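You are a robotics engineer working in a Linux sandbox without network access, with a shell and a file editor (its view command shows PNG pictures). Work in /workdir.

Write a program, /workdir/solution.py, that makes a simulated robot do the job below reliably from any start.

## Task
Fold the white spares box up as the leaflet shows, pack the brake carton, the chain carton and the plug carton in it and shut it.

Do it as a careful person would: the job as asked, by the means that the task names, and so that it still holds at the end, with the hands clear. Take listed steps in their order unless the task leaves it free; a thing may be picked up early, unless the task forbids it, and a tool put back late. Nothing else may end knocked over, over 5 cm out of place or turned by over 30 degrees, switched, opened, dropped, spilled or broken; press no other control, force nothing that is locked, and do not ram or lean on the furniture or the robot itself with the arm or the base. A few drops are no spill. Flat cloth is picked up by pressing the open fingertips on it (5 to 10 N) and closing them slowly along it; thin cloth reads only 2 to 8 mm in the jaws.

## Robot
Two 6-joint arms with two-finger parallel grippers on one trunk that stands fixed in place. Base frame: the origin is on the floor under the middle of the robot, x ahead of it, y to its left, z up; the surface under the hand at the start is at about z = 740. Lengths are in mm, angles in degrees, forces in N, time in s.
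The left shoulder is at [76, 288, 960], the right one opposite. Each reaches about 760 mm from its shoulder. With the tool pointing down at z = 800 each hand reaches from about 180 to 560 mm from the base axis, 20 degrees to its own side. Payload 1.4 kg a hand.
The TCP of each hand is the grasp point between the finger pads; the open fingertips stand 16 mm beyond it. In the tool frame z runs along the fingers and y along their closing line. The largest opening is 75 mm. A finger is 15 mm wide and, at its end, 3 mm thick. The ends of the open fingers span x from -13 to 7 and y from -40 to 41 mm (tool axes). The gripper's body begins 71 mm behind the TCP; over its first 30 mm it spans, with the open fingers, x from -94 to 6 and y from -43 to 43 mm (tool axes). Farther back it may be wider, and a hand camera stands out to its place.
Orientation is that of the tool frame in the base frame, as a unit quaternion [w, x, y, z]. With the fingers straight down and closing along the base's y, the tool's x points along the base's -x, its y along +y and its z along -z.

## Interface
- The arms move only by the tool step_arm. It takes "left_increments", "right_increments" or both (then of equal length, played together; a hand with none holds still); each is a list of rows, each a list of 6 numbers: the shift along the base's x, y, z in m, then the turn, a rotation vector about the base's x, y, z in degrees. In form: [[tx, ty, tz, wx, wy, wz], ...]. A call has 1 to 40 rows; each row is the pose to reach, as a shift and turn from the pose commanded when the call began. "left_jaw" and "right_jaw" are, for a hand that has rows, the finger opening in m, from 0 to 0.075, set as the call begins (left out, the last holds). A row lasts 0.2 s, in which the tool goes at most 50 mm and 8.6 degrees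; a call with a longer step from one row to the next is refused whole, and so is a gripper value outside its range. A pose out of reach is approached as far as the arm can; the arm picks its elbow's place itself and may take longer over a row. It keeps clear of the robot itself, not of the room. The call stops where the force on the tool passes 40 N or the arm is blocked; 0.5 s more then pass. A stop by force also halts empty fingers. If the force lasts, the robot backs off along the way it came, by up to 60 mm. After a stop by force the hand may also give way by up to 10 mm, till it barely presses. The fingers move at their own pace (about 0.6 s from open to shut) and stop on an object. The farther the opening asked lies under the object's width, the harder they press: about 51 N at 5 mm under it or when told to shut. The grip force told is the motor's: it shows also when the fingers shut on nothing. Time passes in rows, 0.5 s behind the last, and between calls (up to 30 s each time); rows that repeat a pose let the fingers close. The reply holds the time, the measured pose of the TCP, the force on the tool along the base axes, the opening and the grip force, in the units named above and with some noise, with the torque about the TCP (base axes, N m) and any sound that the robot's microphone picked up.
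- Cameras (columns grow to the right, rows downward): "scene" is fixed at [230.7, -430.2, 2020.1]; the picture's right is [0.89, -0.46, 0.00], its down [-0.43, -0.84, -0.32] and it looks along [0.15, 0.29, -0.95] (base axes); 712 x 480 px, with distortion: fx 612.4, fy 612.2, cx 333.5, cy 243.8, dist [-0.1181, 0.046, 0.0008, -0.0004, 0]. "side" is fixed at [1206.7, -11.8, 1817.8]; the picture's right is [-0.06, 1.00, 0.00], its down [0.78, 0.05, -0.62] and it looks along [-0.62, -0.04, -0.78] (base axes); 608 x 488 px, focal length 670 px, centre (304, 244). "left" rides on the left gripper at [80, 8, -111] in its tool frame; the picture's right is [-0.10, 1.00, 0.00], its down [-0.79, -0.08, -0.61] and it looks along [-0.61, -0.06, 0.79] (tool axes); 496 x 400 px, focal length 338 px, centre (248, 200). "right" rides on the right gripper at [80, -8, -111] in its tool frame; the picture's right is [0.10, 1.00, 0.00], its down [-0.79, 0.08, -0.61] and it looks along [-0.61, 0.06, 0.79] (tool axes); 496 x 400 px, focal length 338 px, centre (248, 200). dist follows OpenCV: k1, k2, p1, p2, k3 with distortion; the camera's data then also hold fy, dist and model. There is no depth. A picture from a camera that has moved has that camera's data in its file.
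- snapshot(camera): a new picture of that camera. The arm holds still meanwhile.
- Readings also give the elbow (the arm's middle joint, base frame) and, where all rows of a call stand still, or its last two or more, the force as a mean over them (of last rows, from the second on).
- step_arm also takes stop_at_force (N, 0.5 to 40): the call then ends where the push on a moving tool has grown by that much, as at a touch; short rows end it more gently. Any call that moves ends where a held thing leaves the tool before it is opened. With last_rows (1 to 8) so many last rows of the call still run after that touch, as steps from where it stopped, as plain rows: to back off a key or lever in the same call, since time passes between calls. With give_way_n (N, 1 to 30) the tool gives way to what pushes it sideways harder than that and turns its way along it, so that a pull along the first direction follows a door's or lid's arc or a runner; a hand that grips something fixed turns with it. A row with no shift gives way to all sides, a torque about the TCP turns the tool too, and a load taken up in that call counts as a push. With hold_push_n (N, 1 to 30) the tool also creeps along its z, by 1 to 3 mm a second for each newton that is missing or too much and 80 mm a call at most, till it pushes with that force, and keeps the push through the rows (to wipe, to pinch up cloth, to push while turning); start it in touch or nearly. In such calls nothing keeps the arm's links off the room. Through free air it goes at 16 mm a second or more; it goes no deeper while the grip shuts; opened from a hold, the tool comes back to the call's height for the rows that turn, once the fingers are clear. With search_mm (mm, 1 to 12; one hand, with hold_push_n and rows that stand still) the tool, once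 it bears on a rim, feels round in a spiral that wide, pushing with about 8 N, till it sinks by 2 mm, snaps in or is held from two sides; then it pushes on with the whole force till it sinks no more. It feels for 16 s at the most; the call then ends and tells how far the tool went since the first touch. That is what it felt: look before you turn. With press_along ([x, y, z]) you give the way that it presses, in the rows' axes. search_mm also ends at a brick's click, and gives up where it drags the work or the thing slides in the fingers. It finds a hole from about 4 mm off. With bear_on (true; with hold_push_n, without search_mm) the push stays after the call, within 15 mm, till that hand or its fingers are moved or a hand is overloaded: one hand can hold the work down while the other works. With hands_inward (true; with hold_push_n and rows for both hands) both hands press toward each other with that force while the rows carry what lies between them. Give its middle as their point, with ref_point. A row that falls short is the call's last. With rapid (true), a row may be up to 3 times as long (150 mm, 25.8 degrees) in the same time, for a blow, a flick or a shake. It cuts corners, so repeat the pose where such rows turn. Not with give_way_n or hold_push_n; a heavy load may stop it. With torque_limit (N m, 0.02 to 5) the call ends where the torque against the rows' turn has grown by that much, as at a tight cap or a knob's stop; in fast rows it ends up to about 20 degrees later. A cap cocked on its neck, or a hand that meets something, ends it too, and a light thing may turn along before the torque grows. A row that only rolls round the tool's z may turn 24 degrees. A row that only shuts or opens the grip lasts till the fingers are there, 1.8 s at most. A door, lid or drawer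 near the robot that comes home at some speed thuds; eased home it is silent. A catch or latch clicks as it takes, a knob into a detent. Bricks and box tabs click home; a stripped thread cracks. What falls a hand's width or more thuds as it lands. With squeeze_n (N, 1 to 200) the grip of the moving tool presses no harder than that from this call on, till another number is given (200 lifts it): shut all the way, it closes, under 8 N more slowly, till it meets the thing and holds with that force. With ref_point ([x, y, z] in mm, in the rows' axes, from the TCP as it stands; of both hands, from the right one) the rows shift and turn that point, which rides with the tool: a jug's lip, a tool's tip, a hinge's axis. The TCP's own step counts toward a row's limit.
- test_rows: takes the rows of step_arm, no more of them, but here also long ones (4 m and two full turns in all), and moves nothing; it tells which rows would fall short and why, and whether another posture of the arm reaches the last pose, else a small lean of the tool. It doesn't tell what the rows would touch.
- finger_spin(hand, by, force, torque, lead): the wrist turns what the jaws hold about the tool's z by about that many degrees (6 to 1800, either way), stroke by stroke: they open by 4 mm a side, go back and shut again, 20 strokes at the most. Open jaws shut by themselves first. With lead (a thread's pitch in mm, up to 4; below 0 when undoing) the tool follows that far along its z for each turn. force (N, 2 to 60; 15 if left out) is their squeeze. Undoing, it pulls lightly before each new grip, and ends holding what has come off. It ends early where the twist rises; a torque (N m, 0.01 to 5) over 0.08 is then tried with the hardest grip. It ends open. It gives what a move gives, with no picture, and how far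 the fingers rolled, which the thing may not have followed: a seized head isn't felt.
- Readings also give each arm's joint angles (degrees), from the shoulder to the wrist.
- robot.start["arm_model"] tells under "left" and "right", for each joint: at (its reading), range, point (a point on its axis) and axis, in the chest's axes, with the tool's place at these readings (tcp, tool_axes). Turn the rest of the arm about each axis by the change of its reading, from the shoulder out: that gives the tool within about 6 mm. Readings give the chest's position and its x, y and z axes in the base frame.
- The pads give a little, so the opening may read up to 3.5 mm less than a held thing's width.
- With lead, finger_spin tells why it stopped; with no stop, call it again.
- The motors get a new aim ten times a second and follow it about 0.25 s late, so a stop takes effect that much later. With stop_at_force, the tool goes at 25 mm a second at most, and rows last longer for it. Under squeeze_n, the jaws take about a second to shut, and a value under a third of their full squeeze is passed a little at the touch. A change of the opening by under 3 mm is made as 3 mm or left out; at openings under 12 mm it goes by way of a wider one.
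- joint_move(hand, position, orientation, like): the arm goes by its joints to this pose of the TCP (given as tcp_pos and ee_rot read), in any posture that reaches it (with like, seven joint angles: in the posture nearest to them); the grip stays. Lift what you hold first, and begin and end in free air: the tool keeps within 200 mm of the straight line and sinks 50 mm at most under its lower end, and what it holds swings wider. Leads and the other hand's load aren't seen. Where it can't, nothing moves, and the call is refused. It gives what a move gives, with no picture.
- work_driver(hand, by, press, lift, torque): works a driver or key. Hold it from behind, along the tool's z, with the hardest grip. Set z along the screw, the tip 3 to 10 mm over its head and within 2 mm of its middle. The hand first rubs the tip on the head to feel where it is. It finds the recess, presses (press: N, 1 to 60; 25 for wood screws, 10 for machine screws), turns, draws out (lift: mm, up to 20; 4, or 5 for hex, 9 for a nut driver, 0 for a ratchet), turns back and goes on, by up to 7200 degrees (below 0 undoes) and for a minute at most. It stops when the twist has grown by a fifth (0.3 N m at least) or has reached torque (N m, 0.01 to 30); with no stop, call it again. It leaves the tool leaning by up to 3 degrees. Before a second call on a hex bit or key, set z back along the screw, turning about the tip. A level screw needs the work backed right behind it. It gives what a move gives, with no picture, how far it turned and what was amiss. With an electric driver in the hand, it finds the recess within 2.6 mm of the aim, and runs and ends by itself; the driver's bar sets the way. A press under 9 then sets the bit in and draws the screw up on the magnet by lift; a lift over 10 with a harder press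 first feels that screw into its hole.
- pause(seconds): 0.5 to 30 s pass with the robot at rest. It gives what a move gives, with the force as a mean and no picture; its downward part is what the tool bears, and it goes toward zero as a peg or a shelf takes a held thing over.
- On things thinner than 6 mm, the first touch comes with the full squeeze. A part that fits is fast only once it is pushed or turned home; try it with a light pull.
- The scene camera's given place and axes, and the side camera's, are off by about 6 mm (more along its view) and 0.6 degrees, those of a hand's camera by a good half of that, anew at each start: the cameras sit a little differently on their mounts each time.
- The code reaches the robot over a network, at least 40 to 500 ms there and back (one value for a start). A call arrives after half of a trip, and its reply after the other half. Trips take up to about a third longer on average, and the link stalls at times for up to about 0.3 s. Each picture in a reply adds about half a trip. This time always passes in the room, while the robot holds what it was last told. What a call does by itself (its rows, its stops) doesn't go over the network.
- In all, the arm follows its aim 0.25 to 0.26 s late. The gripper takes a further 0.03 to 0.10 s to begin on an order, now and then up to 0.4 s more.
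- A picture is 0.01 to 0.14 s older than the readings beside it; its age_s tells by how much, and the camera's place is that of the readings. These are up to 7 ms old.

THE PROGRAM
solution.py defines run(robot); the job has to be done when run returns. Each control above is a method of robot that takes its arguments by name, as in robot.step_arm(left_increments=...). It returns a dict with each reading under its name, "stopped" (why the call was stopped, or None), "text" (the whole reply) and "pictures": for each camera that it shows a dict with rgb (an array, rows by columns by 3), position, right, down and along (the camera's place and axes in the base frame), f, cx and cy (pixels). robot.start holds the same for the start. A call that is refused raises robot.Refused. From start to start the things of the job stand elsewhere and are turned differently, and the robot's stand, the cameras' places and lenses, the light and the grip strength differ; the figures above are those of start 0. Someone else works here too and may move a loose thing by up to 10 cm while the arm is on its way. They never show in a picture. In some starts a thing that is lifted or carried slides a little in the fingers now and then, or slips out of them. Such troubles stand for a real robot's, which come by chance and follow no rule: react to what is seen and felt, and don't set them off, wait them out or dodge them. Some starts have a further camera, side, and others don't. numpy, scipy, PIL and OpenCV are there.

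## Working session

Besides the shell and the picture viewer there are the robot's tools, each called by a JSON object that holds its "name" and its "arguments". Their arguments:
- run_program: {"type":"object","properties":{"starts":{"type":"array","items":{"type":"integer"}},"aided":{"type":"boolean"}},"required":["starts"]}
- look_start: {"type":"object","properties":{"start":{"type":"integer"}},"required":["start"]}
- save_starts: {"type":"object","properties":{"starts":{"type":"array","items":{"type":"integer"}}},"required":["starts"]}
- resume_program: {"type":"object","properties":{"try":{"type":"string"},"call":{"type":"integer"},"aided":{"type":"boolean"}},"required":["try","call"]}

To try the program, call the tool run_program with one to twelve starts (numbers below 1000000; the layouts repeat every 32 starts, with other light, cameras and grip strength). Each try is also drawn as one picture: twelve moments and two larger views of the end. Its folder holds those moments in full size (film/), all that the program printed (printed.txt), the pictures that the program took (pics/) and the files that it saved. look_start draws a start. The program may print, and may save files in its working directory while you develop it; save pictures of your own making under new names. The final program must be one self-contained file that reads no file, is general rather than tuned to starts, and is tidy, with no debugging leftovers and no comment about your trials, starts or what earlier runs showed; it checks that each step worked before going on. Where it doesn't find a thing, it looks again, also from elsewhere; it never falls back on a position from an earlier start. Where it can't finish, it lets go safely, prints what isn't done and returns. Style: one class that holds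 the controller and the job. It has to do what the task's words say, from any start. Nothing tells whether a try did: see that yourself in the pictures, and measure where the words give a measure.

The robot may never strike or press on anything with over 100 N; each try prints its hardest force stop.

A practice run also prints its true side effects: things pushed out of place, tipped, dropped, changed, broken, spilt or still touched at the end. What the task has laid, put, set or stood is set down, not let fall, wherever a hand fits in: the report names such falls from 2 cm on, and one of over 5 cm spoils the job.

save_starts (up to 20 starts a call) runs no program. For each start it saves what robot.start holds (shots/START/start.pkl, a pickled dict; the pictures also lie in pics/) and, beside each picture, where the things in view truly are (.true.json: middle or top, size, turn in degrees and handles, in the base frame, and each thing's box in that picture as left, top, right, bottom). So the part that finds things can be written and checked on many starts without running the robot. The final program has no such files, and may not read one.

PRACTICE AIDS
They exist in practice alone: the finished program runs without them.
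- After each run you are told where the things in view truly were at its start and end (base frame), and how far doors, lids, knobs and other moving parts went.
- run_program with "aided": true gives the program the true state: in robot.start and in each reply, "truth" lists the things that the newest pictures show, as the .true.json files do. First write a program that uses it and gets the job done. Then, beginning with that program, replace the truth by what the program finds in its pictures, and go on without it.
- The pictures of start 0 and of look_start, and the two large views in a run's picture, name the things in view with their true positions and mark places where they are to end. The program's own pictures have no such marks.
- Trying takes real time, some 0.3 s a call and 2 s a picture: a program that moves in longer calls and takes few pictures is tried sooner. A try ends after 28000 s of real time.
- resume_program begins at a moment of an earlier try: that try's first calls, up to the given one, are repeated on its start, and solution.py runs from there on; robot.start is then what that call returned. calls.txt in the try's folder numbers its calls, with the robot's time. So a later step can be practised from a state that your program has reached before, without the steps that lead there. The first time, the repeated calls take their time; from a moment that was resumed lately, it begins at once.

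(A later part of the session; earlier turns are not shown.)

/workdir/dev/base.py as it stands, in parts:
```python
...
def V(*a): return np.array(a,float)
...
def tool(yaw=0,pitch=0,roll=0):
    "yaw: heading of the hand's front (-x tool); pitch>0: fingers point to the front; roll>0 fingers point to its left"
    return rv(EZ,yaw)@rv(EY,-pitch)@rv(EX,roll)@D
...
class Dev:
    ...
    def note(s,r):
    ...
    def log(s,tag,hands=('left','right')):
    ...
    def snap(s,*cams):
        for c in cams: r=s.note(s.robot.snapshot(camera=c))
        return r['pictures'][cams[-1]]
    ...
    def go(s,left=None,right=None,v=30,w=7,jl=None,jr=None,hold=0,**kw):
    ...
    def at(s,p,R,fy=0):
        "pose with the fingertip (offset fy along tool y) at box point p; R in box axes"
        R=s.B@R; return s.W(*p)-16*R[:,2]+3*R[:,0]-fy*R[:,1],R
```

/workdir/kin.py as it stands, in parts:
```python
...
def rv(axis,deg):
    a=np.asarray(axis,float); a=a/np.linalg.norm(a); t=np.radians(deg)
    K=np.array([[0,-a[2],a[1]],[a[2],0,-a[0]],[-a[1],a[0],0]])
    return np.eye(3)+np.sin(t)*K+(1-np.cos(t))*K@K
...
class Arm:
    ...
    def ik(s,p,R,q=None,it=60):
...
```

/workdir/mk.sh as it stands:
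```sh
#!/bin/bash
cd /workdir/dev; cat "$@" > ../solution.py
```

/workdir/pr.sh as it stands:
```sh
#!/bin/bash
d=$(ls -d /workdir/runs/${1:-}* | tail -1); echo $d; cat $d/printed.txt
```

{"name": "resume_program", "arguments": {"try": "019_start0", "call": 22, "aided": true}}

```text
start 0: the program ran to its end; ended at 102 s after 36 calls; force stops 0; side effects: none; picture: runs/020_start0/film.png
truly, at the start (base frame, mm): white spares box middle [360.0, 78.0, 741.0], turned -78.0 degrees; brake carton middle [439.0, -321.0, 762.0], turned 18.0 degrees; white spares box inside top [362.0, 79.0, 743.0], turned -78.0 degrees; chain carton middle [419.0, -238.0, 761.0], turned 8.0 degrees; plug carton middle [398.0, -156.0, 763.0], turned 17.0 degrees; white spares box front wall middle [262.0, 58.0, 741.0], turned to -0.0 degrees (shut 90.0, open 0.0); spares board middle [420.0, -243.0, 746.0], turned 14.0 degrees; white spares box wall top middle [235.0, 52.0, 741.0], turned to -0.0 degrees (shut 90.0, open 0.0); white spares box inner wall middle [208.0, 47.0, 741.0], turned to 0.0 degrees (shut 90.0, open 0.0); white spares box left side middle [335.0, 196.0, 741.0], turned to 0.0 degrees (shut 90.0, open 0.0); white spares box right side middle [385.0, -40.0, 741.0], turned to 0.0 degrees (shut 90.0, open 0.0); white spares box left front ear middle [235.0, 175.0, 741.0], turned to -0.0 degrees (shut 90.0, open 0.0); white spares box right front ear middle [285.0, -61.0, 741.0], turned to -0.0 degrees (shut 90.0, open 0.0); white spares box back wall middle [459.0, 99.0, 741.0], turned to -0.0 degrees (shut 90.0, open 0.0); white spares box left back ear middle [434.0, 217.0, 741.0], turned to 0.0 degrees (shut 90.0, open 0.0); white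 spares box right back ear middle [483.0, -19.0, 741.0], turned to 0.0 degrees (shut 90.0, open 0.0)
truly, at the end (base frame, mm): white spares box middle [354.0, 78.0, 741.0], turned -78.0 degrees; brake carton middle [439.0, -321.0, 762.0], turned 18.0 degrees; white spares box inside top [356.0, 78.0, 743.0], turned -78.0 degrees; chain carton middle [419.0, -238.0, 761.0], turned 8.0 degrees; plug carton middle [398.0, -156.0, 763.0], turned 17.0 degrees; white spares box left side middle [329.0, 192.0, 754.0], turned to 32.5 degrees (shut 90.0, open 0.0); white spares box left front ear middle [229.0, 170.0, 754.0], turned to 0.0 degrees (shut 90.0, open 0.0); white spares box left back ear middle [427.0, 214.0, 754.0], turned to 0.1 degrees (shut 90.0, open 0.0); white spares box front wall middle [256.0, 56.0, 742.0], turned to 0.4 degrees (shut 90.0, open 0.0); white spares box back wall middle [452.0, 100.0, 742.0], turned to 0.0 degrees (shut 90.0, open 0.0); white spares box wall top middle [229.0, 50.0, 742.0], turned to -0.0 degrees (shut 90.0, open 0.0); white spares box inner wall middle [203.0, 45.0, 742.0], turned to -0.0 degrees (shut 90.0, open 0.0); white spares box left lid wing middle [525.0, 229.0, 742.0], turned to 0.1 degrees (shut 90.0, open 0.0); spares board middle [420.0, -243.0, 746.0], turned 14.0 degrees; white spares box lid middle [546.0, 120.0, 742.0], turned to -0.0 degrees (shut 90.0, open 0.0); white spares box right side middle [380.0, -40.0, 742.0], turned to 0.0 degrees (shut 90.0, open 0.0)
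truly, parts that move: white spares box front wall turns from 90 (shut) to 0 (open) degrees: -0 at the start, -0 to 0.4 on the way, 0.4 at the end; white spares box wall top turns from 90 (shut) to 0 (open) degrees: -0 at the start, -0 to -0 on the way, -0 at the end; white spares box inner wall turns from 90 (shut) to 0 (open) degrees: 0 at the start, 0 to 0 on the way, -0 at the end; white spares box left side turns from 90 (shut) to 0 (open) degrees: 0 at the start, 0 to 65.6 on the way, 32.5 at the end; white spares box right side turns from 90 (shut) to 0 (open) degrees: 0 at the start, 0 to 0 on the way, 0 at the end; white spares box left front ear turns from 90 (shut) to 0 (open) degrees: -0 at the start, -0 to -0 on the way, 0 at the end; white spares box right front ear turns from 90 (shut) to 0 (open) degrees: -0 at the start, -0 to -0 on the way, -0 at the end; white spares box back wall turns from 90 (shut) to 0 (open) degrees: -0 at the start, -0 to 0.2 on the way, 0 at the end
-1.     6.2] F[-4.   4.3 13.4] e[-0.4  3.4 -1.2] w74 box[357.0, 79.0, 742.0],-78.0,t0 ls=13.1 fw=0.3
[55] back: l tip[-97.4   2.   54.2] F[ 2.2  2.9 -1.9] e[ 0.6 -0.1  0.4] w75 box[357.0, 78.0, 741.0],-78.0,t0 ls=14.5 fw=0.3
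[61] press: l tip[-90.3  -1.7   0.1] F[-2.2  4.2 23. ] e[-0.8 -0.8 -0.3] w58 box[356.0, 80.0, 741.0],-78.0,t0 ls=14.6
     tq [32. -9. -1.] grip 4.7 w 58.2
[68] squeeze: l tip[-88.1  -1.3   0.1] F[-5.   0.6 22.3] e[-0.6 -1.  -0.2] w56 box[356.0, 81.0, 741.0],-78.0,t0 ls=14.6
     tq [ 68. -24. -11.] grip 11.4 w 56.0
[70] roll 15: l tip[-91.2  -3.1   1.9] F[-0.9  2.9 25.4] e[-1.  -0.3 -0.9] w54 ls=33.4
     tq [ 89. -16. -19.] grip 10.4 w 54.2
[72] roll 30: l tip[-97.3  -0.2   4.1] F[ 2.7  2.4 19.8] e[-0.9  1.1 -1.6] w44 box[356.0, 79.0, 741.0],-78.0,t0 ls=45.8 fw=0.3
     tq [ 66.  -8. -20.] grip 12.1 w 44.0
[73] roll 40: l tip[-99.7  -0.5   4.8] F[ 4.4  3.  21.6] e[-1.4  2.  -2. ] w44 ls=56.3 fw=0.3
     tq [ 78.  -8. -22.] grip 10.2 w 43.5
[75] unroll: l tip[-95.6  -1.6   2. ] F[ 0.6  3.3 18.1] e[-0.8  0.5 -0.7] w44 box[356.0, 79.0, 742.0],-78.0,t0 ls=25.6 fw=0.3
[77] open: l tip[-108.5   -2.1    5. ] F[-2.2  4.4 16.2] e[-0.5  3.7 -1.5] w74 ls=21.0 fw=0.3
[78] back: l tip[-94.1   0.3  54.3] F[ 2.6  3.3 -1.8] e[0.4 0.1 0.1] w74 box[356.0, 78.0, 742.0],-78.0,t0 ls=21.0 fw=0.3
[84] press: l tip[-88.5  -1.4  -0.4] F[-2.2  3.9 23.7] e[-0.9 -0.8  0.2] w57 box[355.0, 81.0, 741.0],-78.0,t0 ls=21.1 fw=0.4
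     tq [33. -9. -5.] grip 9.6 w 57.2
[90] squeeze: l tip[-86.9  -0.7  -0.1] F[-1.6  3.1 22.8] e[-0.7 -0.9  0.2] w57 box[355.0, 82.0, 741.0],-78.0,t0 ls=21.2 fw=0.4
     tq [ 32. -12.  -3.] grip 9.3 w 57.2
[92] roll 15: l tip[-88.9  -1.5   1.6] F[-0.3  2.2 24.3] e[-1.1 -0.5 -0.3] w54 box[355.0, 81.0, 741.0],-78.0,t0 ls=41.3 fw=0.4
     tq [ 84. -22. -11.] grip 9.9 w 54.5
[94] roll 30: l tip[-95.5   1.1   3.8] F[ 1.8  2.9 19.8] e[-0.6  0.9 -1.6] w42 box[355.0, 79.0, 741.0],-78.0,t0 ls=55.1 fw=0.4
     tq [ 53.  -4. -14.] grip 4.6 w 42.5
[96] roll 40: l tip[-98.6   0.7   3.9] F[ 6.8  5.5 21.4] e[-1.   2.  -2.2] w41 ls=65.6 fw=0.4
     tq [ 72.  -6. -25.] grip 14.1 w 41.0
[98] unroll: l tip[-93.4  -0.1   1.3] F[-0.5  2.7 22.7] e[-0.7  0.7 -0.3] w41 box[354.0, 80.0, 742.0],-78.0,t0 ls=35.2 fw=0.4
[100] open: l tip[-105.2   -0.8    4.8] F[-4.1  4.6 18.3] e[-0.7  3.5 -0.9] w74 box[354.0, 80.0, 741.0],-78.0,t0 ls=32.5 fw=0.4
[101] back: l tip[-95.4   0.4  52.7] F[ 1.8  3.5 -1. ] e[ 0.1 -0.1  0.3] w75 box[354.0, 78.0, 741.0],-78.0,t0 ls=32.5 fw=0.4
```

```bash
cd /workdir; ./pr.sh | head -18 | cut -c1-200; C=[340,150,780] Z=2.2 python3 mont.py last left,side 1 2 '1:'
```

```text
/workdir/runs/020_start0
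[38] press: l tip[-92.  -1.  -0.] F[-4.9  2.  23.2] e[-0.9 -0.8 -0.1] w58 box[358.0, 81.0, 741.0],-78.0,t0 ls=5.0
     tq [ 72. -20. -12.] grip 0.1 w 58.0
[45] squeeze: l tip[-90.9  -0.9   0.3] F[-3.6  1.5 22.9] e[-0.7 -1.   0.1] w53 ls=5.0
     tq [ 53. -23.  -7.] grip 9.4 w 53.0
[47] roll 15: l tip[-96.   -2.3   2.1] F[-2.9  2.4 24.7] e[-1.  -0.3 -0.6] w52 ls=22.5
     tq [ 97. -25. -21.] grip 12.7 w 52.2
[49] roll 30: l tip[-100.5   -0.6    4.9] F[ 2.4  3.4 18.9] e[-0.9  1.1 -1.6] w44 ls=35.7 fw=0.3
     tq [63. -7. -7.] grip 7.7 w 44.2
[50] roll 40: l tip[-102.3   -0.5    6.7] F[ 5.7  3.8 22.2] e[-1.2  1.8 -2.1] w43 ls=46.0 fw=0.3
     tq [ 77.  -8. -22.] grip 10.5 w 43.2
[52] unroll: l tip[-98.4  -1.4   2.5] F[ 0.6  2.8 13.1] e[-0.7  0.5 -0.8] w44 box[358.0, 81.0, 742.0],-78.0,t0 ls=13.2 fw=0.3
[54] open: l tip[-112.4   -1.     6.2] F[-4.   4.3 13.4] e[-0.4  3.4 -1.2] w74 box[357.0, 79.0, 742.0],-78.0,t0 ls=13.1 fw=0.3
[55] back: l tip[-97.4   2.   54.2] F[ 2.2  2.9 -1.9] e[ 0.6 -0.1  0.4] w75 box[357.0, 78.0, 741.0],-78.0,t0 ls=14.5 fw=0.3
[61] press: l tip[-90.3  -1.7   0.1] F[-2.2  4.2 23. ] e[-0.8 -0.8 -0.3] w58 box[356.0, 80.0, 741.0],-78.0,t0 ls=14.6
     tq [32. -9. -1.] grip 4.7 w 58.2
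[68] squeeze: l tip[-88.1  -1.3   0.1] F[-5.   0.6 22.3] e[-0.6 -1.  -0.2] w56 box[356.0, 81.0, 741.0],-78.0,t0 ls=14.6
     tq [ 68. -24. -11.] grip 11.4 w 56.0
/workdir/runs/020_start0 3
```

View /tmp/a.png

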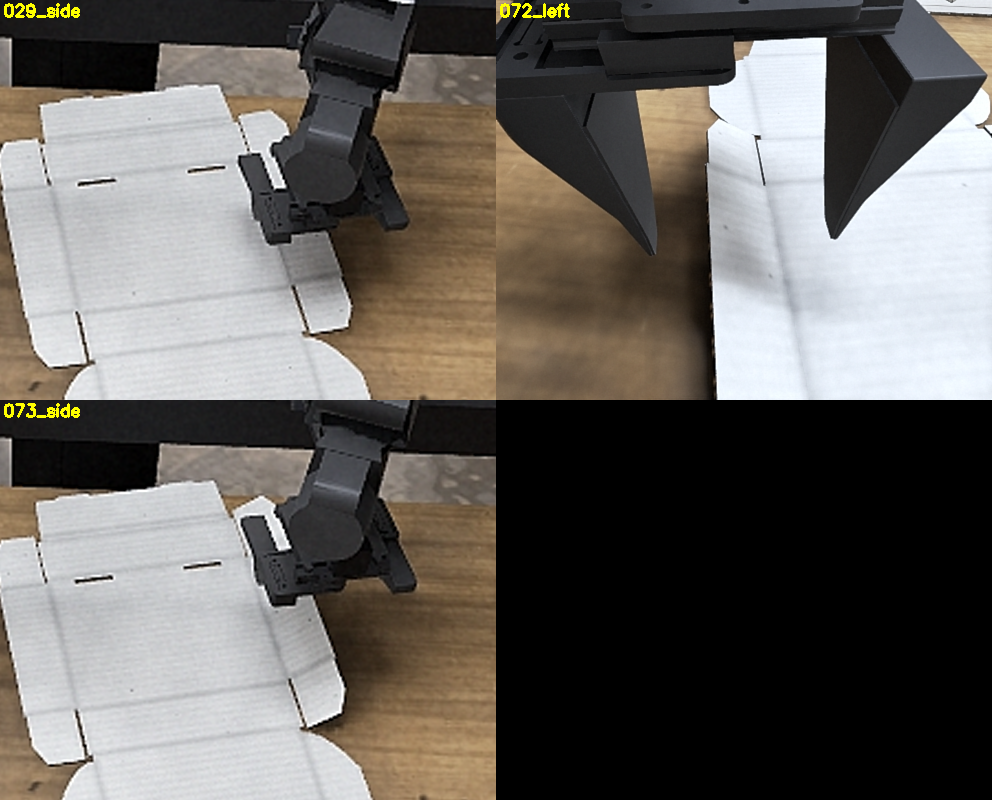

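```bash
cd /workdir; tail -3 runs/020_start0/calls.txt; cat > dev/e4.py <<'E'
def run(robot):
    s=Dev(robot); s.snap('side'); L=['left']
    Rr=tool(135,25); Rl=tool(90,0,-12); fy=37.5; s.fy=fy
    P=lambda x,z: s.at((x,10,z),Rl,fy)
    s.go(left=P(-160,70),right=s.at((50,-30,100),Rr),jl=75,jr=0)
    s.go(right=[s.at((50,-30,10),Rr)])
    s.go(right=[s.cmd['right']],hold=5,hold_push_n=22,bear_on=True,press_along=[0,0,-1])
    def arc(a):
        t=np.radians(a)
        if a<78: return P(-96.5-48*np.cos(t)+16*0.2+3,48*np.sin(t)-16)
        return P(-96.5-32*np.cos(t)-1.5*np.sin(t)+8,32*np.sin(t)-1.5*np.cos(t))
    s.go(left=[P(-155,8),arc(32)],v=10); s.log('at',L)
    for a,dw in ((75,0),(75,10),(95,0),(115,0),(115,10),(135,0),(155,0)):
        s.go(left=[arc(b) for b in np.linspace(s.ang['ls'],a,5)],v=8,hold=1); m=s.ang['ls']; F=s.B.T@V(*s.r['left_contact_force'])
        if dw: s.note(robot.pause(seconds=dw)); m=(m,s.ang['ls']); F=(F,s.B.T@V(*s.r['left_contact_force']))
        b=np.linspace(a,max(a-55,40),4)
        s.go(left=[arc(x) for x in b]+[(arc(b[-1])[0]+s.B@V(-18,0,0),s.B@Rl)],v=10,hold=1); print(a,dw,m,F,'->',s.ang['ls'])
    s.note(robot.pause(seconds=20)); s.log('wait',L)
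    s.snap('left','side')
E
./mk.sh base.py e4.py
```

```text
56 100.9 s step_arm
57 101.2 s snapshot
58 101.6 s snapshot
```

{"name": "resume_program", "arguments": {"try": "020_start0", "call": 56, "aided": true}}

```text
start 0: the program ran to its end; ended at 193 s after 24 calls; force stops 0; side effects: spares box is still touched; spares box left side is still touched; picture: runs/021_start0/film.png
truly, at the start (base frame, mm): white spares box middle [360.0, 78.0, 741.0], turned -78.0 degrees; brake carton middle [439.0, -321.0, 762.0], turned 18.0 degrees; white spares box inside top [362.0, 79.0, 743.0], turned -78.0 degrees; chain carton middle [419.0, -238.0, 761.0], turned 8.0 degrees; plug carton middle [398.0, -156.0, 763.0], turned 17.0 degrees; white spares box front wall middle [262.0, 58.0, 741.0], turned to -0.0 degrees (shut 90.0, open 0.0); spares board middle [420.0, -243.0, 746.0], turned 14.0 degrees; white spares box wall top middle [235.0, 52.0, 741.0], turned to -0.0 degrees (shut 90.0, open 0.0); white spares box inner wall middle [208.0, 47.0, 741.0], turned to 0.0 degrees (shut 90.0, open 0.0); white spares box left side middle [335.0, 196.0, 741.0], turned to 0.0 degrees (shut 90.0, open 0.0); white spares box right side middle [385.0, -40.0, 741.0], turned to 0.0 degrees (shut 90.0, open 0.0); white spares box left front ear middle [235.0, 175.0, 741.0], turned to -0.0 degrees (shut 90.0, open 0.0); white spares box right front ear middle [285.0, -61.0, 741.0], turned to -0.0 degrees (shut 90.0, open 0.0); white spares box back wall middle [459.0, 99.0, 741.0], turned to -0.0 degrees (shut 90.0, open 0.0); white spares box left back ear middle [434.0, 217.0, 741.0], turned to 0.0 degrees (shut 90.0, open 0.0); white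 spares box right back ear middle [483.0, -19.0, 741.0], turned to 0.0 degrees (shut 90.0, open 0.0)
truly, at the end (base frame, mm): white spares box middle [356.0, 80.0, 741.0], turned -78.0 degrees; brake carton middle [439.0, -321.0, 762.0], turned 18.0 degrees; white spares box inside top [358.0, 80.0, 743.0], turned -78.0 degrees; chain carton middle [419.0, -238.0, 761.0], turned 8.0 degrees; plug carton middle [398.0, -156.0, 763.0], turned 17.0 degrees; white spares box left side middle [335.0, 177.0, 766.0], turned to 83.6 degrees (shut 90.0, open 0.0); white spares box right side middle [382.0, -38.0, 742.0], turned to 0.1 degrees (shut 90.0, open 0.0); white spares box front wall middle [258.0, 58.0, 742.0], turned to 0.2 degrees (shut 90.0, open 0.0); white spares box right front ear middle [282.0, -60.0, 742.0], turned to 0.1 degrees (shut 90.0, open 0.0); white spares box wall top middle [231.0, 52.0, 742.0], turned to -0.0 degrees (shut 90.0, open 0.0); white spares box left back ear middle [433.0, 199.0, 765.0], turned to -1.1 degrees (shut 90.0, open 0.0); white spares box left front ear middle [235.0, 155.0, 765.0], turned to -1.1 degrees (shut 90.0, open 0.0); white spares box inner wall middle [205.0, 47.0, 742.0], turned to -0.0 degrees (shut 90.0, open 0.0); white spares box back wall middle [455.0, 102.0, 741.0], turned to 0.0 degrees (shut 90.0, open 0.0); white spares box right back ear middle [480.0, -16.0, 742.0], turned to 0.1 degrees (shut 90.0, open 0.0); white spares box left lid wing middle [527.0, 231.0, 742.0], turned to 0.1 degrees (shut 90.0, open 0.0)
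truly, parts that move: white spares box front wall turns from 90 (shut) to 0 (open) degrees: -0 at the start, -0 to 0.4 on the way, 0.2 at the end; white spares box wall top turns from 90 (shut) to 0 (open) degrees: -0 at the start, -0 to -0 on the way, -0 at the end; white spares box inner wall turns from 90 (shut) to 0 (open) degrees: 0 at the start, 0 to 0 on the way, -0 at the end; white spares box left side turns from 90 (shut) to 0 (open) degrees: 0 at the start, 0 to 138.1 on the way, 83.6 at the end; white spares box right side turns from 90 (shut) to 0 (open) degrees: 0 at the start, 0 to 0.1 on the way, 0.1 at the end; white spares box left front ear turns from 90 (shut) to 0 (open) degrees: -0 at the start, -6.7 to -0 on the way, -1.1 at the end; white spares box right front ear turns from 90 (shut) to 0 (open) degrees: -0 at the start, -0 to 0.1 on the way, 0.1 at the end; white spares box back wall turns from 90 (shut) to 0 (open) degrees: -0 at the start, -0 to 0.2 on the way, 0 at the end
[110] at: l tip[-136.    11.    11.8] F[-3.  -2.4  2.1] e[ 0.2  0.9 -0.7] w75 box[354.0, 78.0, 741.0],-78.0,t0 ls=32.5 fw=0.4
75 0 68.3 [-5.4 -2.3 -0.1] -> 34.8
75 10 (70.3, 71.4) (array([-5. , -1.8, -1.9]), array([-2.9, -0. , -1.7])) -> 40.4
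95 0 84.8 [-6.3 -2.8  1.9] -> 44.1
115 0 107.8 [-6.8 -1.8  2. ] -> 55.2
115 10 (112.1, 112.9) (array([-5.3, -1.7,  2.4]), array([-4.2, -0.7,  2.5])) -> 66.2
135 0 130.0 [-6.4 -2.5  1.8] -> 71.4
155 0 138.1 [-12.2   1.7  17.5] -> 83.6
[192] wait: l tip[-104.     9.    32.7] F[-0.   1.7 -1.5] e[-0.   0.7 -0.1] w75 box[356.0, 80.0, 741.0],-78.0,t0 ls=83.6 lbe=-1.1 lfe=-1.1
```

```bash
cd /workdir
tail -4 runs/021_start0/calls.txt; cat > dev/e4.py <<'E'
def run(robot):
    s=Dev(robot); s.snap('side'); L=['left']
    Rr=tool(135,25); Rl=tool(90,0,-12); fy=37.5; s.fy=fy
    P=lambda x,z: s.at((x,10,z),Rl,fy)
    def arc(a):
        t=np.radians(a)
        return P(-96.5-32*np.cos(t)-1.5*np.sin(t)+8,32*np.sin(t)-1.5*np.cos(t))
    s.go(left=[P(-125,30)],hold=1); print(s.ang['ls'])
    for a,dw in ((135,5),(135,10),(135,20),(135,30)):
        s.go(left=[arc(b) for b in np.linspace(90,a,5)],v=8,hold=1); m=s.ang['ls']; F=s.B.T@V(*s.r['left_contact_force'])
        if dw: s.note(robot.pause(seconds=dw)); m=(m,s.ang['ls']); F=(F,s.B.T@V(*s.r['left_contact_force']))
        s.go(left=[arc(110),P(-125,30)],v=10,hold=1); print(a,dw,m,F,'->',s.ang['ls'],s.ang['lfe'])
    s.note(robot.pause(seconds=20)); s.log('wait',L)
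    s.snap('left','side')
E
./mk.sh base.py e4.py
```

```text
77 171.2 s step_arm
78 192.0 s pause
79 192.2 s snapshot
80 192.6 s snapshot
```

{"name": "resume_program", "arguments": {"try": "021_start0", "call": 77, "aided": true}}

```text
start 0: the program ran to its end; ended at 283 s after 17 calls; force stops 0; side effects: spares box is still touched; picture: runs/022_start0/film.png
truly, at the start (base frame, mm): white spares box middle [360.0, 78.0, 741.0], turned -78.0 degrees; brake carton middle [439.0, -321.0, 762.0], turned 18.0 degrees; white spares box inside top [362.0, 79.0, 743.0], turned -78.0 degrees; chain carton middle [419.0, -238.0, 761.0], turned 8.0 degrees; plug carton middle [398.0, -156.0, 763.0], turned 17.0 degrees; white spares box front wall middle [262.0, 58.0, 741.0], turned to -0.0 degrees (shut 90.0, open 0.0); spares board middle [420.0, -243.0, 746.0], turned 14.0 degrees; white spares box wall top middle [235.0, 52.0, 741.0], turned to -0.0 degrees (shut 90.0, open 0.0); white spares box inner wall middle [208.0, 47.0, 741.0], turned to 0.0 degrees (shut 90.0, open 0.0); white spares box left side middle [335.0, 196.0, 741.0], turned to 0.0 degrees (shut 90.0, open 0.0); white spares box right side middle [385.0, -40.0, 741.0], turned to 0.0 degrees (shut 90.0, open 0.0); white spares box left front ear middle [235.0, 175.0, 741.0], turned to -0.0 degrees (shut 90.0, open 0.0); white spares box right front ear middle [285.0, -61.0, 741.0], turned to -0.0 degrees (shut 90.0, open 0.0); white spares box back wall middle [459.0, 99.0, 741.0], turned to -0.0 degrees (shut 90.0, open 0.0); white spares box left back ear middle [434.0, 217.0, 741.0], turned to 0.0 degrees (shut 90.0, open 0.0); white spares box right back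 ear middle [483.0, -19.0, 741.0], turned to 0.0 degrees (shut 90.0, open 0.0)
truly, at the end (base frame, mm): white spares box middle [358.0, 81.0, 741.0], turned -78.0 degrees; brake carton middle [439.0, -321.0, 762.0], turned 18.0 degrees; white spares box inside top [359.0, 81.0, 743.0], turned -78.0 degrees; chain carton middle [419.0, -238.0, 761.0], turned 8.0 degrees; plug carton middle [398.0, -156.0, 763.0], turned 17.0 degrees; white spares box left side middle [336.0, 179.0, 765.0], turned to 79.7 degrees (shut 90.0, open 0.0); white spares box right side middle [384.0, -37.0, 742.0], turned to 0.1 degrees (shut 90.0, open 0.0); white spares box front wall middle [259.0, 59.0, 742.0], turned to 0.1 degrees (shut 90.0, open 0.0); white spares box right front ear middle [284.0, -59.0, 742.0], turned to 0.1 degrees (shut 90.0, open 0.0); white spares box left back ear middle [433.0, 201.0, 765.0], turned to -1.2 degrees (shut 90.0, open 0.0); white spares box wall top middle [232.0, 53.0, 742.0], turned to -0.0 degrees (shut 90.0, open 0.0); white spares box left front ear middle [236.0, 158.0, 765.0], turned to -1.2 degrees (shut 90.0, open 0.0); white spares box inner wall middle [206.0, 47.0, 742.0], turned to -0.0 degrees (shut 90.0, open 0.0); white spares box back wall middle [456.0, 103.0, 741.0], turned to 0.0 degrees (shut 90.0, open 0.0); white spares box right back ear middle [481.0, -15.0, 742.0], turned to 0.1 degrees (shut 90.0, open 0.0); white spares box left lid wing middle [528.0, 232.0, 742.0], turned to 0.0 degrees (shut 90.0, open 0.0)
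truly, parts that move: white spares box front wall turns from 90 (shut) to 0 (open) degrees: -0 at the start, -0 to 0.4 on the way, 0.1 at the end; white spares box wall top turns from 90 (shut) to 0 (open) degrees: -0 at the start, -0 to -0 on the way, -0 at the end; white spares box inner wall turns from 90 (shut) to 0 (open) degrees: 0 at the start, 0 to 0 on the way, -0 at the end; white spares box left side turns from 90 (shut) to 0 (open) degrees: 0 at the start, 0 to 138.1 on the way, 79.7 at the end; white spares box right side turns from 90 (shut) to 0 (open) degrees: 0 at the start, 0 to 0.1 on the way, 0.1 at the end; white spares box left front ear turns from 90 (shut) to 0 (open) degrees: -0 at the start, -6.7 to -0 on the way, -1.2 at the end; white spares box right front ear turns from 90 (shut) to 0 (open) degrees: -0 at the start, -0 to 0.1 on the way, 0.1 at the end; white spares box back wall turns from 90 (shut) to 0 (open) degrees: -0 at the start, -0 to 0.1 on the way, 0 at the end
76.9
135 5 (135.5, 135.7) (array([-6.3, -1.2,  4.5]), array([-5.9, -0.8,  3.8])) -> 79.3 -1.2
135 10 (135.3, 135.5) (array([-6.4, -1.4,  4.2]), array([-5.5, -0.7,  3.6])) -> 79.4 -1.2
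135 20 (135.3, 135.8) (array([-6.4, -2.7,  4.3]), array([-6.5, -0.2,  3.5])) -> 79.7 -1.2
135 30 (135.1, 135.7) (array([-4.8,  0.8,  4.2]), array([-4. ,  1.3,  4.2])) -> 79.7 -1.2
[282] wait: l tip[-123.    10.4   29.5] F[ 0.8  1.3 -1. ] e[-0.1 -0.5  0.2] w75 box[358.0, 81.0, 741.0],-78.0,t0 ls=79.7 lbe=-1.2 lfe=-1.2
```

```bash
cd /workdir
cat kin.py lib0.py; python3 - <<'E'
import json,glob,pickle,numpy as np
for s in range(32):
    T={}
    for f in glob.glob(f'shots/{s}/pics/*.true.json')+glob.glob(f'shots/{s}/*.true.json'):
        d=json.load(open(f)); d=d if isinstance(d,list) else d.get('things',d)
        for t in d: T[t['name']]=t
    if s==0: print(list(T)); print(T['spares board'])
    b=T.get('white spares box');g=T.get('spares board')
    o=[(n,t.get('centre')) for n,t in T.items() if 'spares' not in n and 'carton' not in n]
    print(s,b and (b['centre'][:2],b['yaw']),g and (g['centre'][:2],g['yaw']),o)
E
```

```text
import numpy as np, pickle
from scipy.spatial.transform import Rotation as Rot
def rv(axis,deg):
    a=np.asarray(axis,float); a=a/np.linalg.norm(a); t=np.radians(deg)
    K=np.array([[0,-a[2],a[1]],[a[2],0,-a[0]],[-a[1],a[0],0]])
    return np.eye(3)+np.sin(t)*K+(1-np.cos(t))*K@K
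IDX=[0,1,3,4,5,6]
class Arm:
    def __init__(s,start,hand):
        m=start['arm_model'][hand]; c=np.array(start['chest position']); A=np.array(start['chest axes']).T
        s.q0=np.array(m['at'])[IDX]; s.lim=np.array(m['range'])[IDX]
        s.P=(np.array(m['point'])[IDX])@A.T+c; s.A=np.array(m['axis'])[IDX]@A.T
        s.A/=np.linalg.norm(s.A,axis=1)[:,None]
        s.p0=A@np.array(m['tcp'])+c; s.R0=Rot.from_matrix(A@np.array(m['tool_axes']).T).as_matrix()
    def fk(s,q,full=False):
        R=np.eye(3);t=np.zeros(3);P=[];A=[]
        for i in range(6):
            P.append(R@s.P[i]+t);A.append(R@s.A[i])
            Ri=rv(s.A[i],q[i]-s.q0[i]); t=t+R@(s.P[i]-Ri@s.P[i]); R=R@Ri
        if full: return R@s.p0+t,R@s.R0,np.array(P),np.array(A)
        return R@s.p0+t,R@s.R0
    def ik(s,p,R,q=None,it=60):
        q=s.q0.copy() if q is None else np.array(q,float)
        for k in range(it):
            pp,RR,P,A=s.fk(q,True)
            e=np.r_[p-pp,200*Rot.from_matrix(R@RR.T).as_rotvec()]
            if np.linalg.norm(e)<0.05: break
            J=np.r_[np.cross(A,pp-P).T,200*A.T]
            dq=np.degrees(J.T@np.linalg.solve(J@J.T+25*np.eye(6),e))
            dq*=min(1,20/np.abs(dq).max())
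            q=np.clip(q+dq,s.lim[:,0],s.lim[:,1])
        return q,np.linalg.norm(e)
D=np.diag([-1.,1,-1])
if __name__=='__main__':
    st=pickle.load(open('shots/0/start.pkl','rb'))
    L=Arm(st,'left');Rr=Arm(st,'right')
    print(L.fk([24.8,30.7,59.2,67.3,100,22.8]),Rr.fk([-27.9,11.1,88.2,80.8,90.2,-27.7]))
    for pitch in [0,-15,-30,-45,-60,-75,-90,15,30,45]:
      for z in [760,810,860,950]:
        ok=[x for x in range(120,900,10) if L.ik(np.array([x,300,z]),rv([0,1,0],pitch)@D,[0,30,80,40,90,0])[1]<0.5]
        print(pitch,z,(min(ok)-60,max(ok)-60) if ok else None)
import numpy as np, cv2
def ray(p,u,v):
    K=np.array([[p['f'],0,p['cx']],[0,p.get('fy',p['f']),p['cy']],[0,0,1.]])
    d=np.array(p.get('dist',[0,0,0,0,0]),float)
    x,y=cv2.undistortPoints(np.array([[[u,v]]],float),K,d)[0,0]
    return np.array(p['along'])+x*np.array(p['right'])+y*np.array(p['down'])
def onz(p,u,v,z):
    r=ray(p,u,v); o=np.array(p['position']); return o+r*(z-o[2])/r[2]
['white spares box', 'brake carton', 'white spares box inside', 'chain carton', 'plug carton', 'white spares box front wall', 'spares board', 'white spares box wall top', 'white spares box inner wall', 'white spares box left side', 'white spares box right side', 'white spares box left front ear', 'white spares box right front ear', 'white spares box back wall', 'white spares box left back ear', 'white spares box right back ear']
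{'name': 'spares board', 'centre': [420.0, -243.0, 746.0], 'size': [160.0, 280.0, 12.0], 'yaw': 14.0, 'tilt': 0, 'foot_top_z': [740.0, 752.0], 'box': [0, 45, 130, 222]}
0 ([360.0, 78.0], -78.0) ([420.0, -243.0], 14.0) []
1 ([372.0, 7.0], -69.0) ([416.0, -278.0], 111.0) []
2 ([465.0, 160.0], 10.0) ([454.0, -262.0], 171.0) []
3 ([378.0, 221.0], -81.0) ([306.0, -146.0], 159.0) []
4 ([410.0, 186.0], -98.0) ([311.0, -82.0], -76.0) []
5 ([323.0, 16.0], -61.0) ([415.0, -247.0], 103.0) []
6 ([421.0, 162.0], -1.0) None []
7 ([420.0, 172.0], -46.0) None []
8 ([479.0, 205.0], 26.0) ([344.0, -169.0], -162.0) []
9 ([482.0, 96.0], -1.0) ([454.0, -248.0], 103.0) []
10 ([342.0, 161.0], -107.0) ([374.0, -214.0], 165.0) []
11 ([428.0, 51.0], -55.0) None []
12 ([373.0, 265.0], -105.0) None []
13 ([397.0, 111.0], -88.0) None []
14 ([390.0, 134.0], -60.0) ([384.0, -148.0], 121.0) []
15 ([362.0, 111.0], -99.0) None []
16 ([354.0, 87.0], -120.0) ([408.0, -262.0], -149.0) []
17 ([414.0, 117.0], -10.0) None []
18 ([336.0, 110.0], -48.0) ([365.0, -291.0], -18.0) []
19 ([306.0, 228.0], -55.0) ([426.0, -95.0], -93.0) []
20 ([401.0, 125.0], -100.0) ([513.0, -160.0], -96.0) []
21 ([335.0, 311.0], -23.0) ([348.0, -47.0], -88.0) []
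22 ([390.0, 103.0], 24.0) ([400.0, -258.0], 171.0) []
23 ([452.0, 261.0], -88.0) ([413.0, -115.0], 98.0) []
24 ([459.0, 226.0], -64.0) None []
25 ([514.0, 62.0], 101.0) None []
26 ([358.0, 90.0], -100.0) ([394.0, -275.0], 2.0) []
27 ([423.0, 264.0], -56.0) None []
28 ([472.0, 82.0], -25.0) ([345.0, -311.0], -165.0) []
29 ([433.0, 164.0], -113.0) ([458.0, -178.0], -92.0) []
30 ([502.0, 197.0], -36.0) ([412.0, -159.0], -84.0) []
31 ([410.0, 197.0], 19.0) None []
```

```bash
cd /workdir; cat > ortho.py <<'E'
import pickle,numpy as np,cv2,sys
def proj(p,X):
    d=X-np.array(p['position']); c=np.stack([d@p['right'],d@p['down'],d@p['along']],-1)
    x=c[...,0]/c[...,2];y=c[...,1]/c[...,2]
    k=p.get('dist')
    if k is not None:
        r2=x*x+y*y; g=1+k[0]*r2+k[1]*r2*r2+k[4]*r2**3
        x,y=x*g+2*k[2]*x*y+k[3]*(r2+2*x*x),y*g+k[2]*(r2+2*y*y)+2*k[3]*x*y
    return np.stack([p['cx']+p['f']*x,p['cy']+p.get('fy',p['f'])*y],-1)
def ortho(p,mm=4,x0=100,x1=860,y0=-460,y1=660,z=741):
    xs=np.arange(x1,x0,-mm);ys=np.arange(y1,y0,-mm)
    X=np.stack(np.broadcast_arrays(xs[:,None],ys[None,:],z),-1).astype(float)
    uv=proj(p,X).astype(np.float32)
    return cv2.remap(np.ascontiguousarray(p['rgb'][...,::-1]),uv[...,0],uv[...,1],cv2.INTER_LINEAR)
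if __name__=='__main__':
    ims=[]
    for s in range(32):
        st=pickle.load(open(f'shots/{s}/start.pkl','rb'))
        im=ortho(st['pictures'][sys.argv[1]],4.5)
        for x in (200,400,600): cv2.line(im,(0,int((860-x)/4.5)),(999,int((860-x)/4.5)),(0,255,0),1)
        for y in (0,300): cv2.line(im,(int((660-y)/4.5),0),(int((660-y)/4.5),999),(0,255,0),1)
        cv2.putText(im,str(s),(3,16),0,0.6,(0,0,255),2); ims.append(im)
    ims+= [np.zeros_like(im)]*4
    cv2.imwrite('/tmp/a.png',np.vstack([np.hstack(ims[i:i+6]) for i in range(0,36,6)]))
E
python3 ortho.py side
```

```text
(no output)
```

View /tmp/a.png

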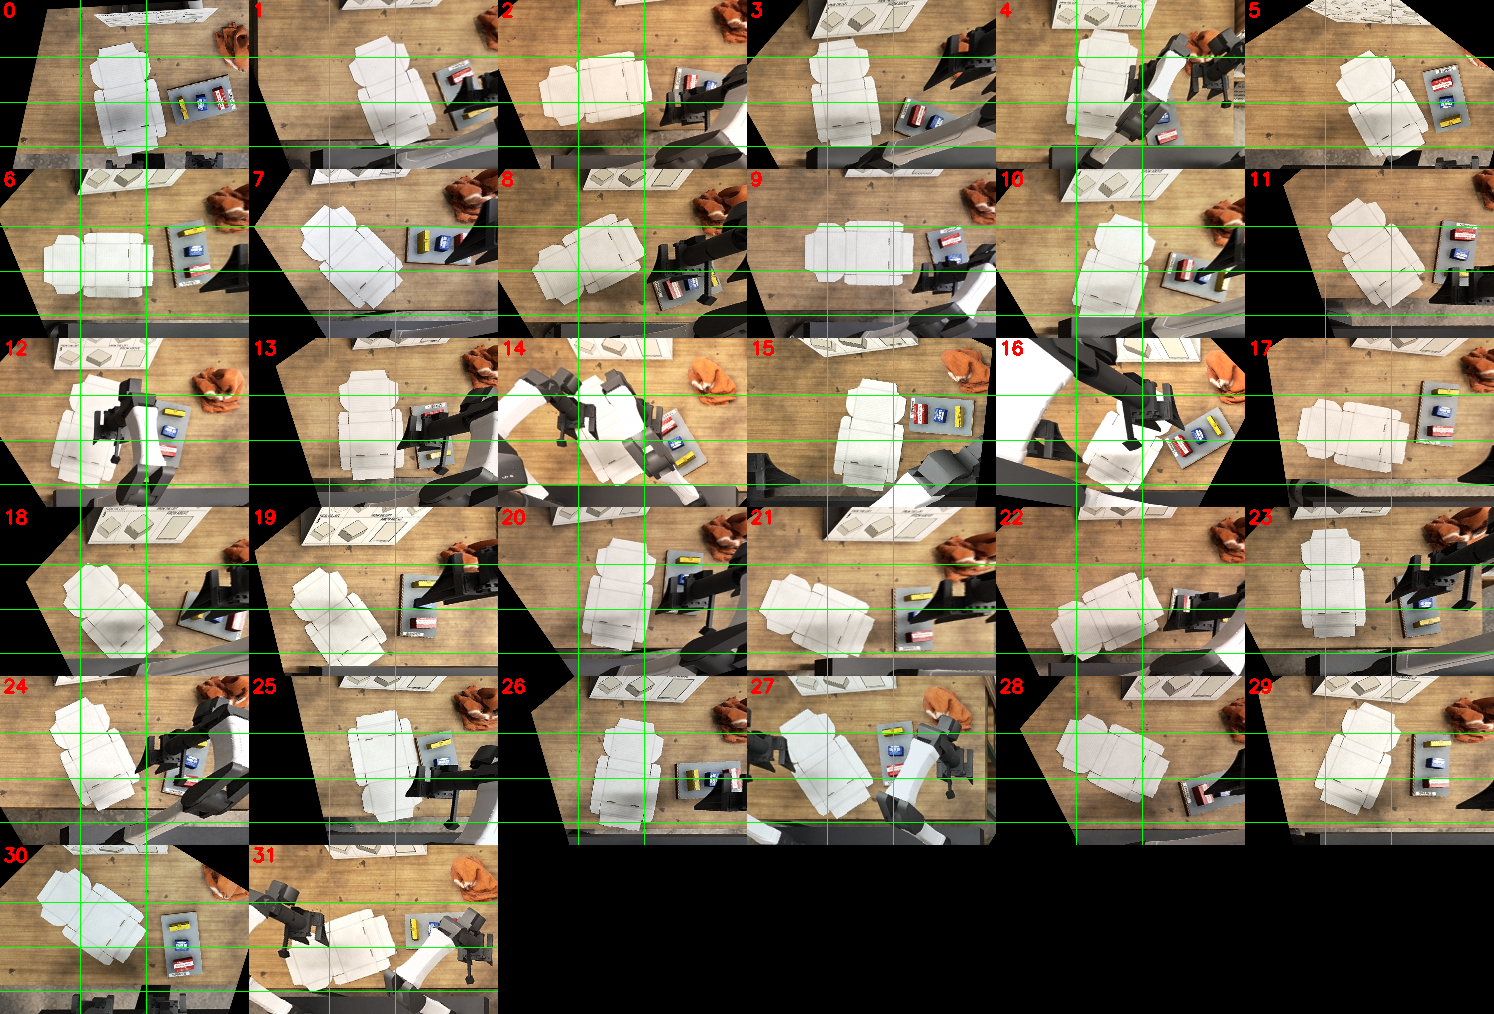

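```bash
cd /workdir
python3 - <<'E'
import pickle,numpy as np
from kin import *
np.set_printoptions(precision=0,suppress=True,linewidth=200)
for s in range(0,32,2):
    st=pickle.load(open(f'shots/{s}/start.pkl','rb'))
    print(s,np.array(st['left_tcp_pos']),np.array(st['right_tcp_pos']),np.round(st['left_ee_rot'],1).tolist(),np.array(st['chest position']),st['left_width'],st['pictures']['left']['f'],st['pictures']['left'].get('dist'))
st=pickle.load(open('shots/0/start.pkl','rb'));L=Arm(st,'left');print(L.lim.tolist(),L.q0);print(L.P,L.p0)
print('max tilt (fingers toward dir rel. to radial) at tip z=745')
for r in (160,200,250,300,350,400,450,500,550,600):
    o=[]
    for d in (0,45,90,135,180):
        ok=[]
        for t in range(0,75,5):
            u=np.array([np.cos(np.radians(d)),np.sin(np.radians(d)),0]);R=rv(np.cross(u,[0,0,1]),t)@D
            p=np.array([60+r,300,745])-16*R[:,2]
            if L.ik(p,R,[0,30,80,40,90,0])[1]<0.5: ok.append(t)
        o.append((min(ok),max(ok)) if ok else None)
    print(r,o)
E
C=[340,150,780] Z=2.2 python3 mont.py last left,side 1 2 '1:'
```

```text
0 [323.  81. 953.] [ 346. -190.  953.] [-0.0, 0.0, 1.0, 0.0] [ -0.   0. 960.] 75.0 338.3 None
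2 [272.  28. 954.] [ 314. -240.  954.] [0.0, 0.0, 1.0, 0.0] [  0.  -0. 960.] 75.2 338.3 None
4 [298. 152. 976.] [ 316. -109.  954.] [0.0, 0.0, 1.0, 0.0] [ -0.  -0. 960.] 75.2 338.3 None
6 [ 257.   92. 1001.] [ 258. -461. 1008.] [0.0, 0.0, 1.0, -0.0] [ -0.   0. 960.] 74.9 338.3 None
8 [307. 131. 954.] [ 306. -134.  954.] [0.0, 0.0, 1.0, -0.0] [ -0.  -0. 960.] 75.0 338.3 None
10 [262.  75. 979.] [ 362. -158.  953.] [0.0, 0.0, 1.0, -0.0] [ -0.  -0. 960.] 75.0 338.3 None
12 [322. 274. 954.] [ 292. -415.  998.] [0.0, 0.0, 1.0, 0.0] [  0.   0. 960.] 75.0 338.3 None
14 [315. 114. 951.] [ 306. -134.  975.] [-0.0, 0.0, 1.0, -0.0] [ -0.   0. 960.] 75.1 338.3 None
16 [271.  47. 953.] [ 364. -290.  953.] [0.0, 0.0, 1.0, 0.0] [ -0.  -0. 960.] 74.9 338.3 None
18 [269.  58. 954.] [ 335. -208.  954.] [0.0, 0.0, 1.0, -0.0] [  0.   0. 960.] 75.0 338.3 None
20 [308. 129. 982.] [ 378. -178.  953.] [0.0, 0.0, 1.0, 0.0] [ -0.  -0. 960.] 75.0 338.3 None
22 [272.  34. 998.] [ 321. -229.  990.] [0.0, 0.0, 1.0, -0.0] [ -0.  -0. 960.] 75.0 338.3 None
24 [343. 198. 954.] [ 272. -446. 1008.] [0.0, 0.0, 1.0, 0.0] [ -0.   0. 960.] 74.9 338.3 None
26 [274.   8. 953.] [ 316. -237.  953.] [0.0, 0.0, 1.0, 0.0] [  0.  -0. 960.] 75.0 338.3 None
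28 [275.   8. 954.] [ 282. -277. 1021.] [0.0, 0.0, 1.0, 0.0] [  0.  -0. 960.] 75.0 338.3 None
30 [318. 107. 977.] [ 310. -123.  954.] [0.0, 0.0, 1.0, 0.0] [  0.  -0. 960.] 75.0 338.3 None
[[-148.0, 173.0], [-88.0, 118.0], [2.0, 175.0], [-88.0, 88.0], [2.0, 178.0], [-118.0, 118.0]] [35. 24. 82. 75. 90. 35.]
[[  60.  300.  919.]
 [  76.  289.  960.]
 [ 163.  227. 1202.]
 [ 368.   81. 1193.]
 [ 400.   58. 1119.]
 [ 368.   81. 1084.]] [323.  81. 953.]
max tilt (fingers toward dir rel. to radial) at tip z=745
160 [(0, 20), (0, 70), (0, 70), (0, 70), (0, 65)]
200 [(0, 30), (0, 70), (0, 70), (0, 65), (0, 60)]
250 [(0, 40), (0, 70), (0, 70), (0, 55), (0, 45)]
300 [(0, 55), (0, 70), (0, 70), (0, 45), (0, 35)]
350 [(0, 60), (0, 70), (0, 70), (0, 35), (0, 25)]
400 [(0, 65), (0, 70), (0, 60), (0, 25), (0, 20)]
450 [(0, 70), (0, 70), (0, 45), (0, 10), (0, 5)]
500 [(5, 70), (5, 70), None, None, None]
550 [(15, 70), (20, 70), None, None, None]
600 [(25, 70), (40, 70), None, None, None]
/workdir/runs/022_start0 2
```

View /tmp/a.png

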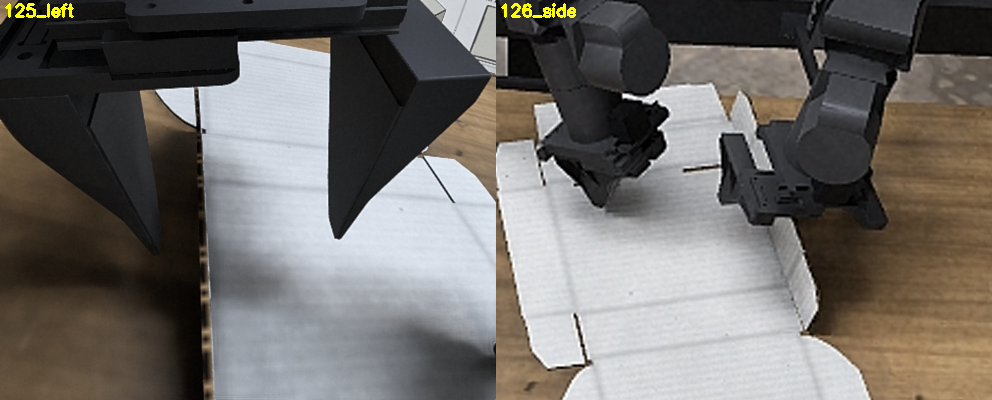

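```bash
cd /workdir; python3 - <<'E'
import numpy as np,cv2
b=np.load('blank_med.npy');print(b.shape,b.dtype,b.max())
im=np.clip(b,0,255).astype(np.uint8)
cv2.imwrite('/tmp/a.png',cv2.rotate(im[...,::-1] if im.ndim==3 else im,cv2.ROTATE_90_CLOCKWISE))
E
python3 - <<'E'
import json,glob
for s in (0,9,20):
  T={}
  for f in glob.glob(f'/workdir/shots/{s}/pics/*.true.json'):
    d=json.load(open(f)); d=d if isinstance(d,list) else d.get('things',d)
    for t in d: T[t['name']]=t
  for n,t in T.items():
    if s==0 or 'lid' in n: print({k:v for k,v in t.items() if k!='box'})
E
```

```text
(1080, 680, 3) uint8 255
{'name': 'white spares box', 'centre': [360.0, 78.0, 741.0], 'size': [193.0, 153.0, 3.0], 'yaw': -78.0, 'tilt': 0, 'foot_top_z': [740.0, 743.0]}
{'name': 'brake carton', 'centre': [439.0, -321.0, 762.0], 'size': [85.0, 45.0, 20.0], 'yaw': 18.0, 'tilt': 0, 'foot_top_z': [752.0, 772.0]}
{'name': 'white spares box inside', 'top': [362.0, 79.0, 743.0], 'size': [166.0, 116.0], 'yaw': -78.0}
{'name': 'chain carton', 'centre': [419.0, -238.0, 761.0], 'size': [60.0, 40.0, 18.0], 'yaw': 8.0, 'tilt': 0, 'foot_top_z': [752.0, 770.0]}
{'name': 'plug carton', 'centre': [398.0, -156.0, 763.0], 'size': [88.0, 24.0, 22.0], 'yaw': 17.0, 'tilt': 0, 'foot_top_z': [752.0, 774.0]}
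{'name': 'white spares box front wall', 'centre': [262.0, 58.0, 741.0], 'moves': 'turns', 'axis': [-0.2, 0.98, 0.0], 'pivot': [285.0, 63.0, 741.0], 'now': -0.0, 'shut_open': [90.0, 0.0]}
{'name': 'spares board', 'centre': [420.0, -243.0, 746.0], 'size': [160.0, 280.0, 12.0], 'yaw': 14.0, 'tilt': 0, 'foot_top_z': [740.0, 752.0]}
{'name': 'white spares box wall top', 'centre': [235.0, 52.0, 741.0], 'moves': 'turns', 'axis': [-0.2, 0.98, 0.0], 'pivot': [238.0, 53.0, 741.0], 'now': -0.0, 'shut_open': [90.0, 0.0]}
{'name': 'white spares box inner wall', 'centre': [208.0, 47.0, 741.0], 'handles': [[193.0, 43.0, 741.0]], 'moves': 'turns', 'axis': [-0.2, 0.98, 0.0], 'pivot': [232.0, 51.0, 741.0], 'now': 0.0, 'shut_open': [90.0, 0.0]}
{'name': 'white spares box left side', 'centre': [335.0, 196.0, 741.0], 'moves': 'turns', 'axis': [0.98, 0.2, 0.0], 'pivot': [340.0, 173.0, 741.0], 'now': 0.0, 'shut_open': [90.0, 0.0]}
{'name': 'white spares box right side', 'centre': [385.0, -40.0, 741.0], 'moves': 'turns', 'axis': [-0.98, -0.2, 0.0], 'pivot': [380.0, -16.0, 741.0], 'now': 0.0, 'shut_open': [90.0, 0.0]}
{'name': 'white spares box left front ear', 'centre': [235.0, 175.0, 741.0], 'handles': [[215.0, 161.0, 741.0]], 'moves': 'turns', 'axis': [-0.2, 0.98, 0.0], 'pivot': [264.0, 182.0, 741.0], 'now': -0.0, 'shut_open': [90.0, 0.0]}
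{'name': 'white spares box right front ear', 'centre': [285.0, -61.0, 741.0], 'handles': [[261.0, -61.0, 741.0]], 'moves': 'turns', 'axis': [-0.2, 0.98, 0.0], 'pivot': [313.0, -55.0, 741.0], 'now': -0.0, 'shut_open': [90.0, 0.0]}
{'name': 'white spares box back wall', 'centre': [459.0, 99.0, 741.0], 'moves': 'turns', 'axis': [0.2, -0.98, 0.0], 'pivot': [435.0, 94.0, 741.0], 'now': -0.0, 'shut_open': [90.0, 0.0]}
{'name': 'white spares box left back ear', 'centre': [434.0, 217.0, 741.0], 'handles': [[456.0, 212.0, 741.0]], 'moves': 'turns', 'axis': [0.2, -0.98, 0.0], 'pivot': [407.0, 212.0, 741.0], 'now': 0.0, 'shut_open': [90.0, 0.0]}
{'name': 'white spares box right back ear', 'centre': [483.0, -19.0, 741.0], 'handles': [[502.0, -11.0, 741.0]], 'moves': 'turns', 'axis': [0.2, -0.98, 0.0], 'pivot': [457.0, -25.0, 741.0], 'now': 0.0, 'shut_open': [90.0, 0.0]}
{'name': 'white spares box left lid wing', 'centre': [374.0, 297.0, 741.0], 'handles': [[360.0, 308.0, 741.0]], 'moves': 'turns', 'axis': [0.01, 1.0, 0.0], 'pivot': [392.0, 294.0, 741.0], 'now': 0.0, 'shut_open': [90.0, 0.0]}
{'name': 'white spares box lid', 'centre': [484.0, 292.0, 741.0], 'moves': 'turns', 'axis': [1.0, -0.01, 0.0], 'pivot': [483.0, 220.0, 741.0], 'now': 0.0, 'shut_open': [90.0, 0.0]}
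{'name': 'white spares box right lid wing', 'centre': [578.0, -19.0, 741.0], 'handles': [[587.0, -34.0, 741.0]], 'moves': 'turns', 'axis': [-0.98, 0.18, 0.0], 'pivot': [579.0, 0.0, 741.0], 'now': 0.0, 'shut_open': [90.0, 0.0]}
```

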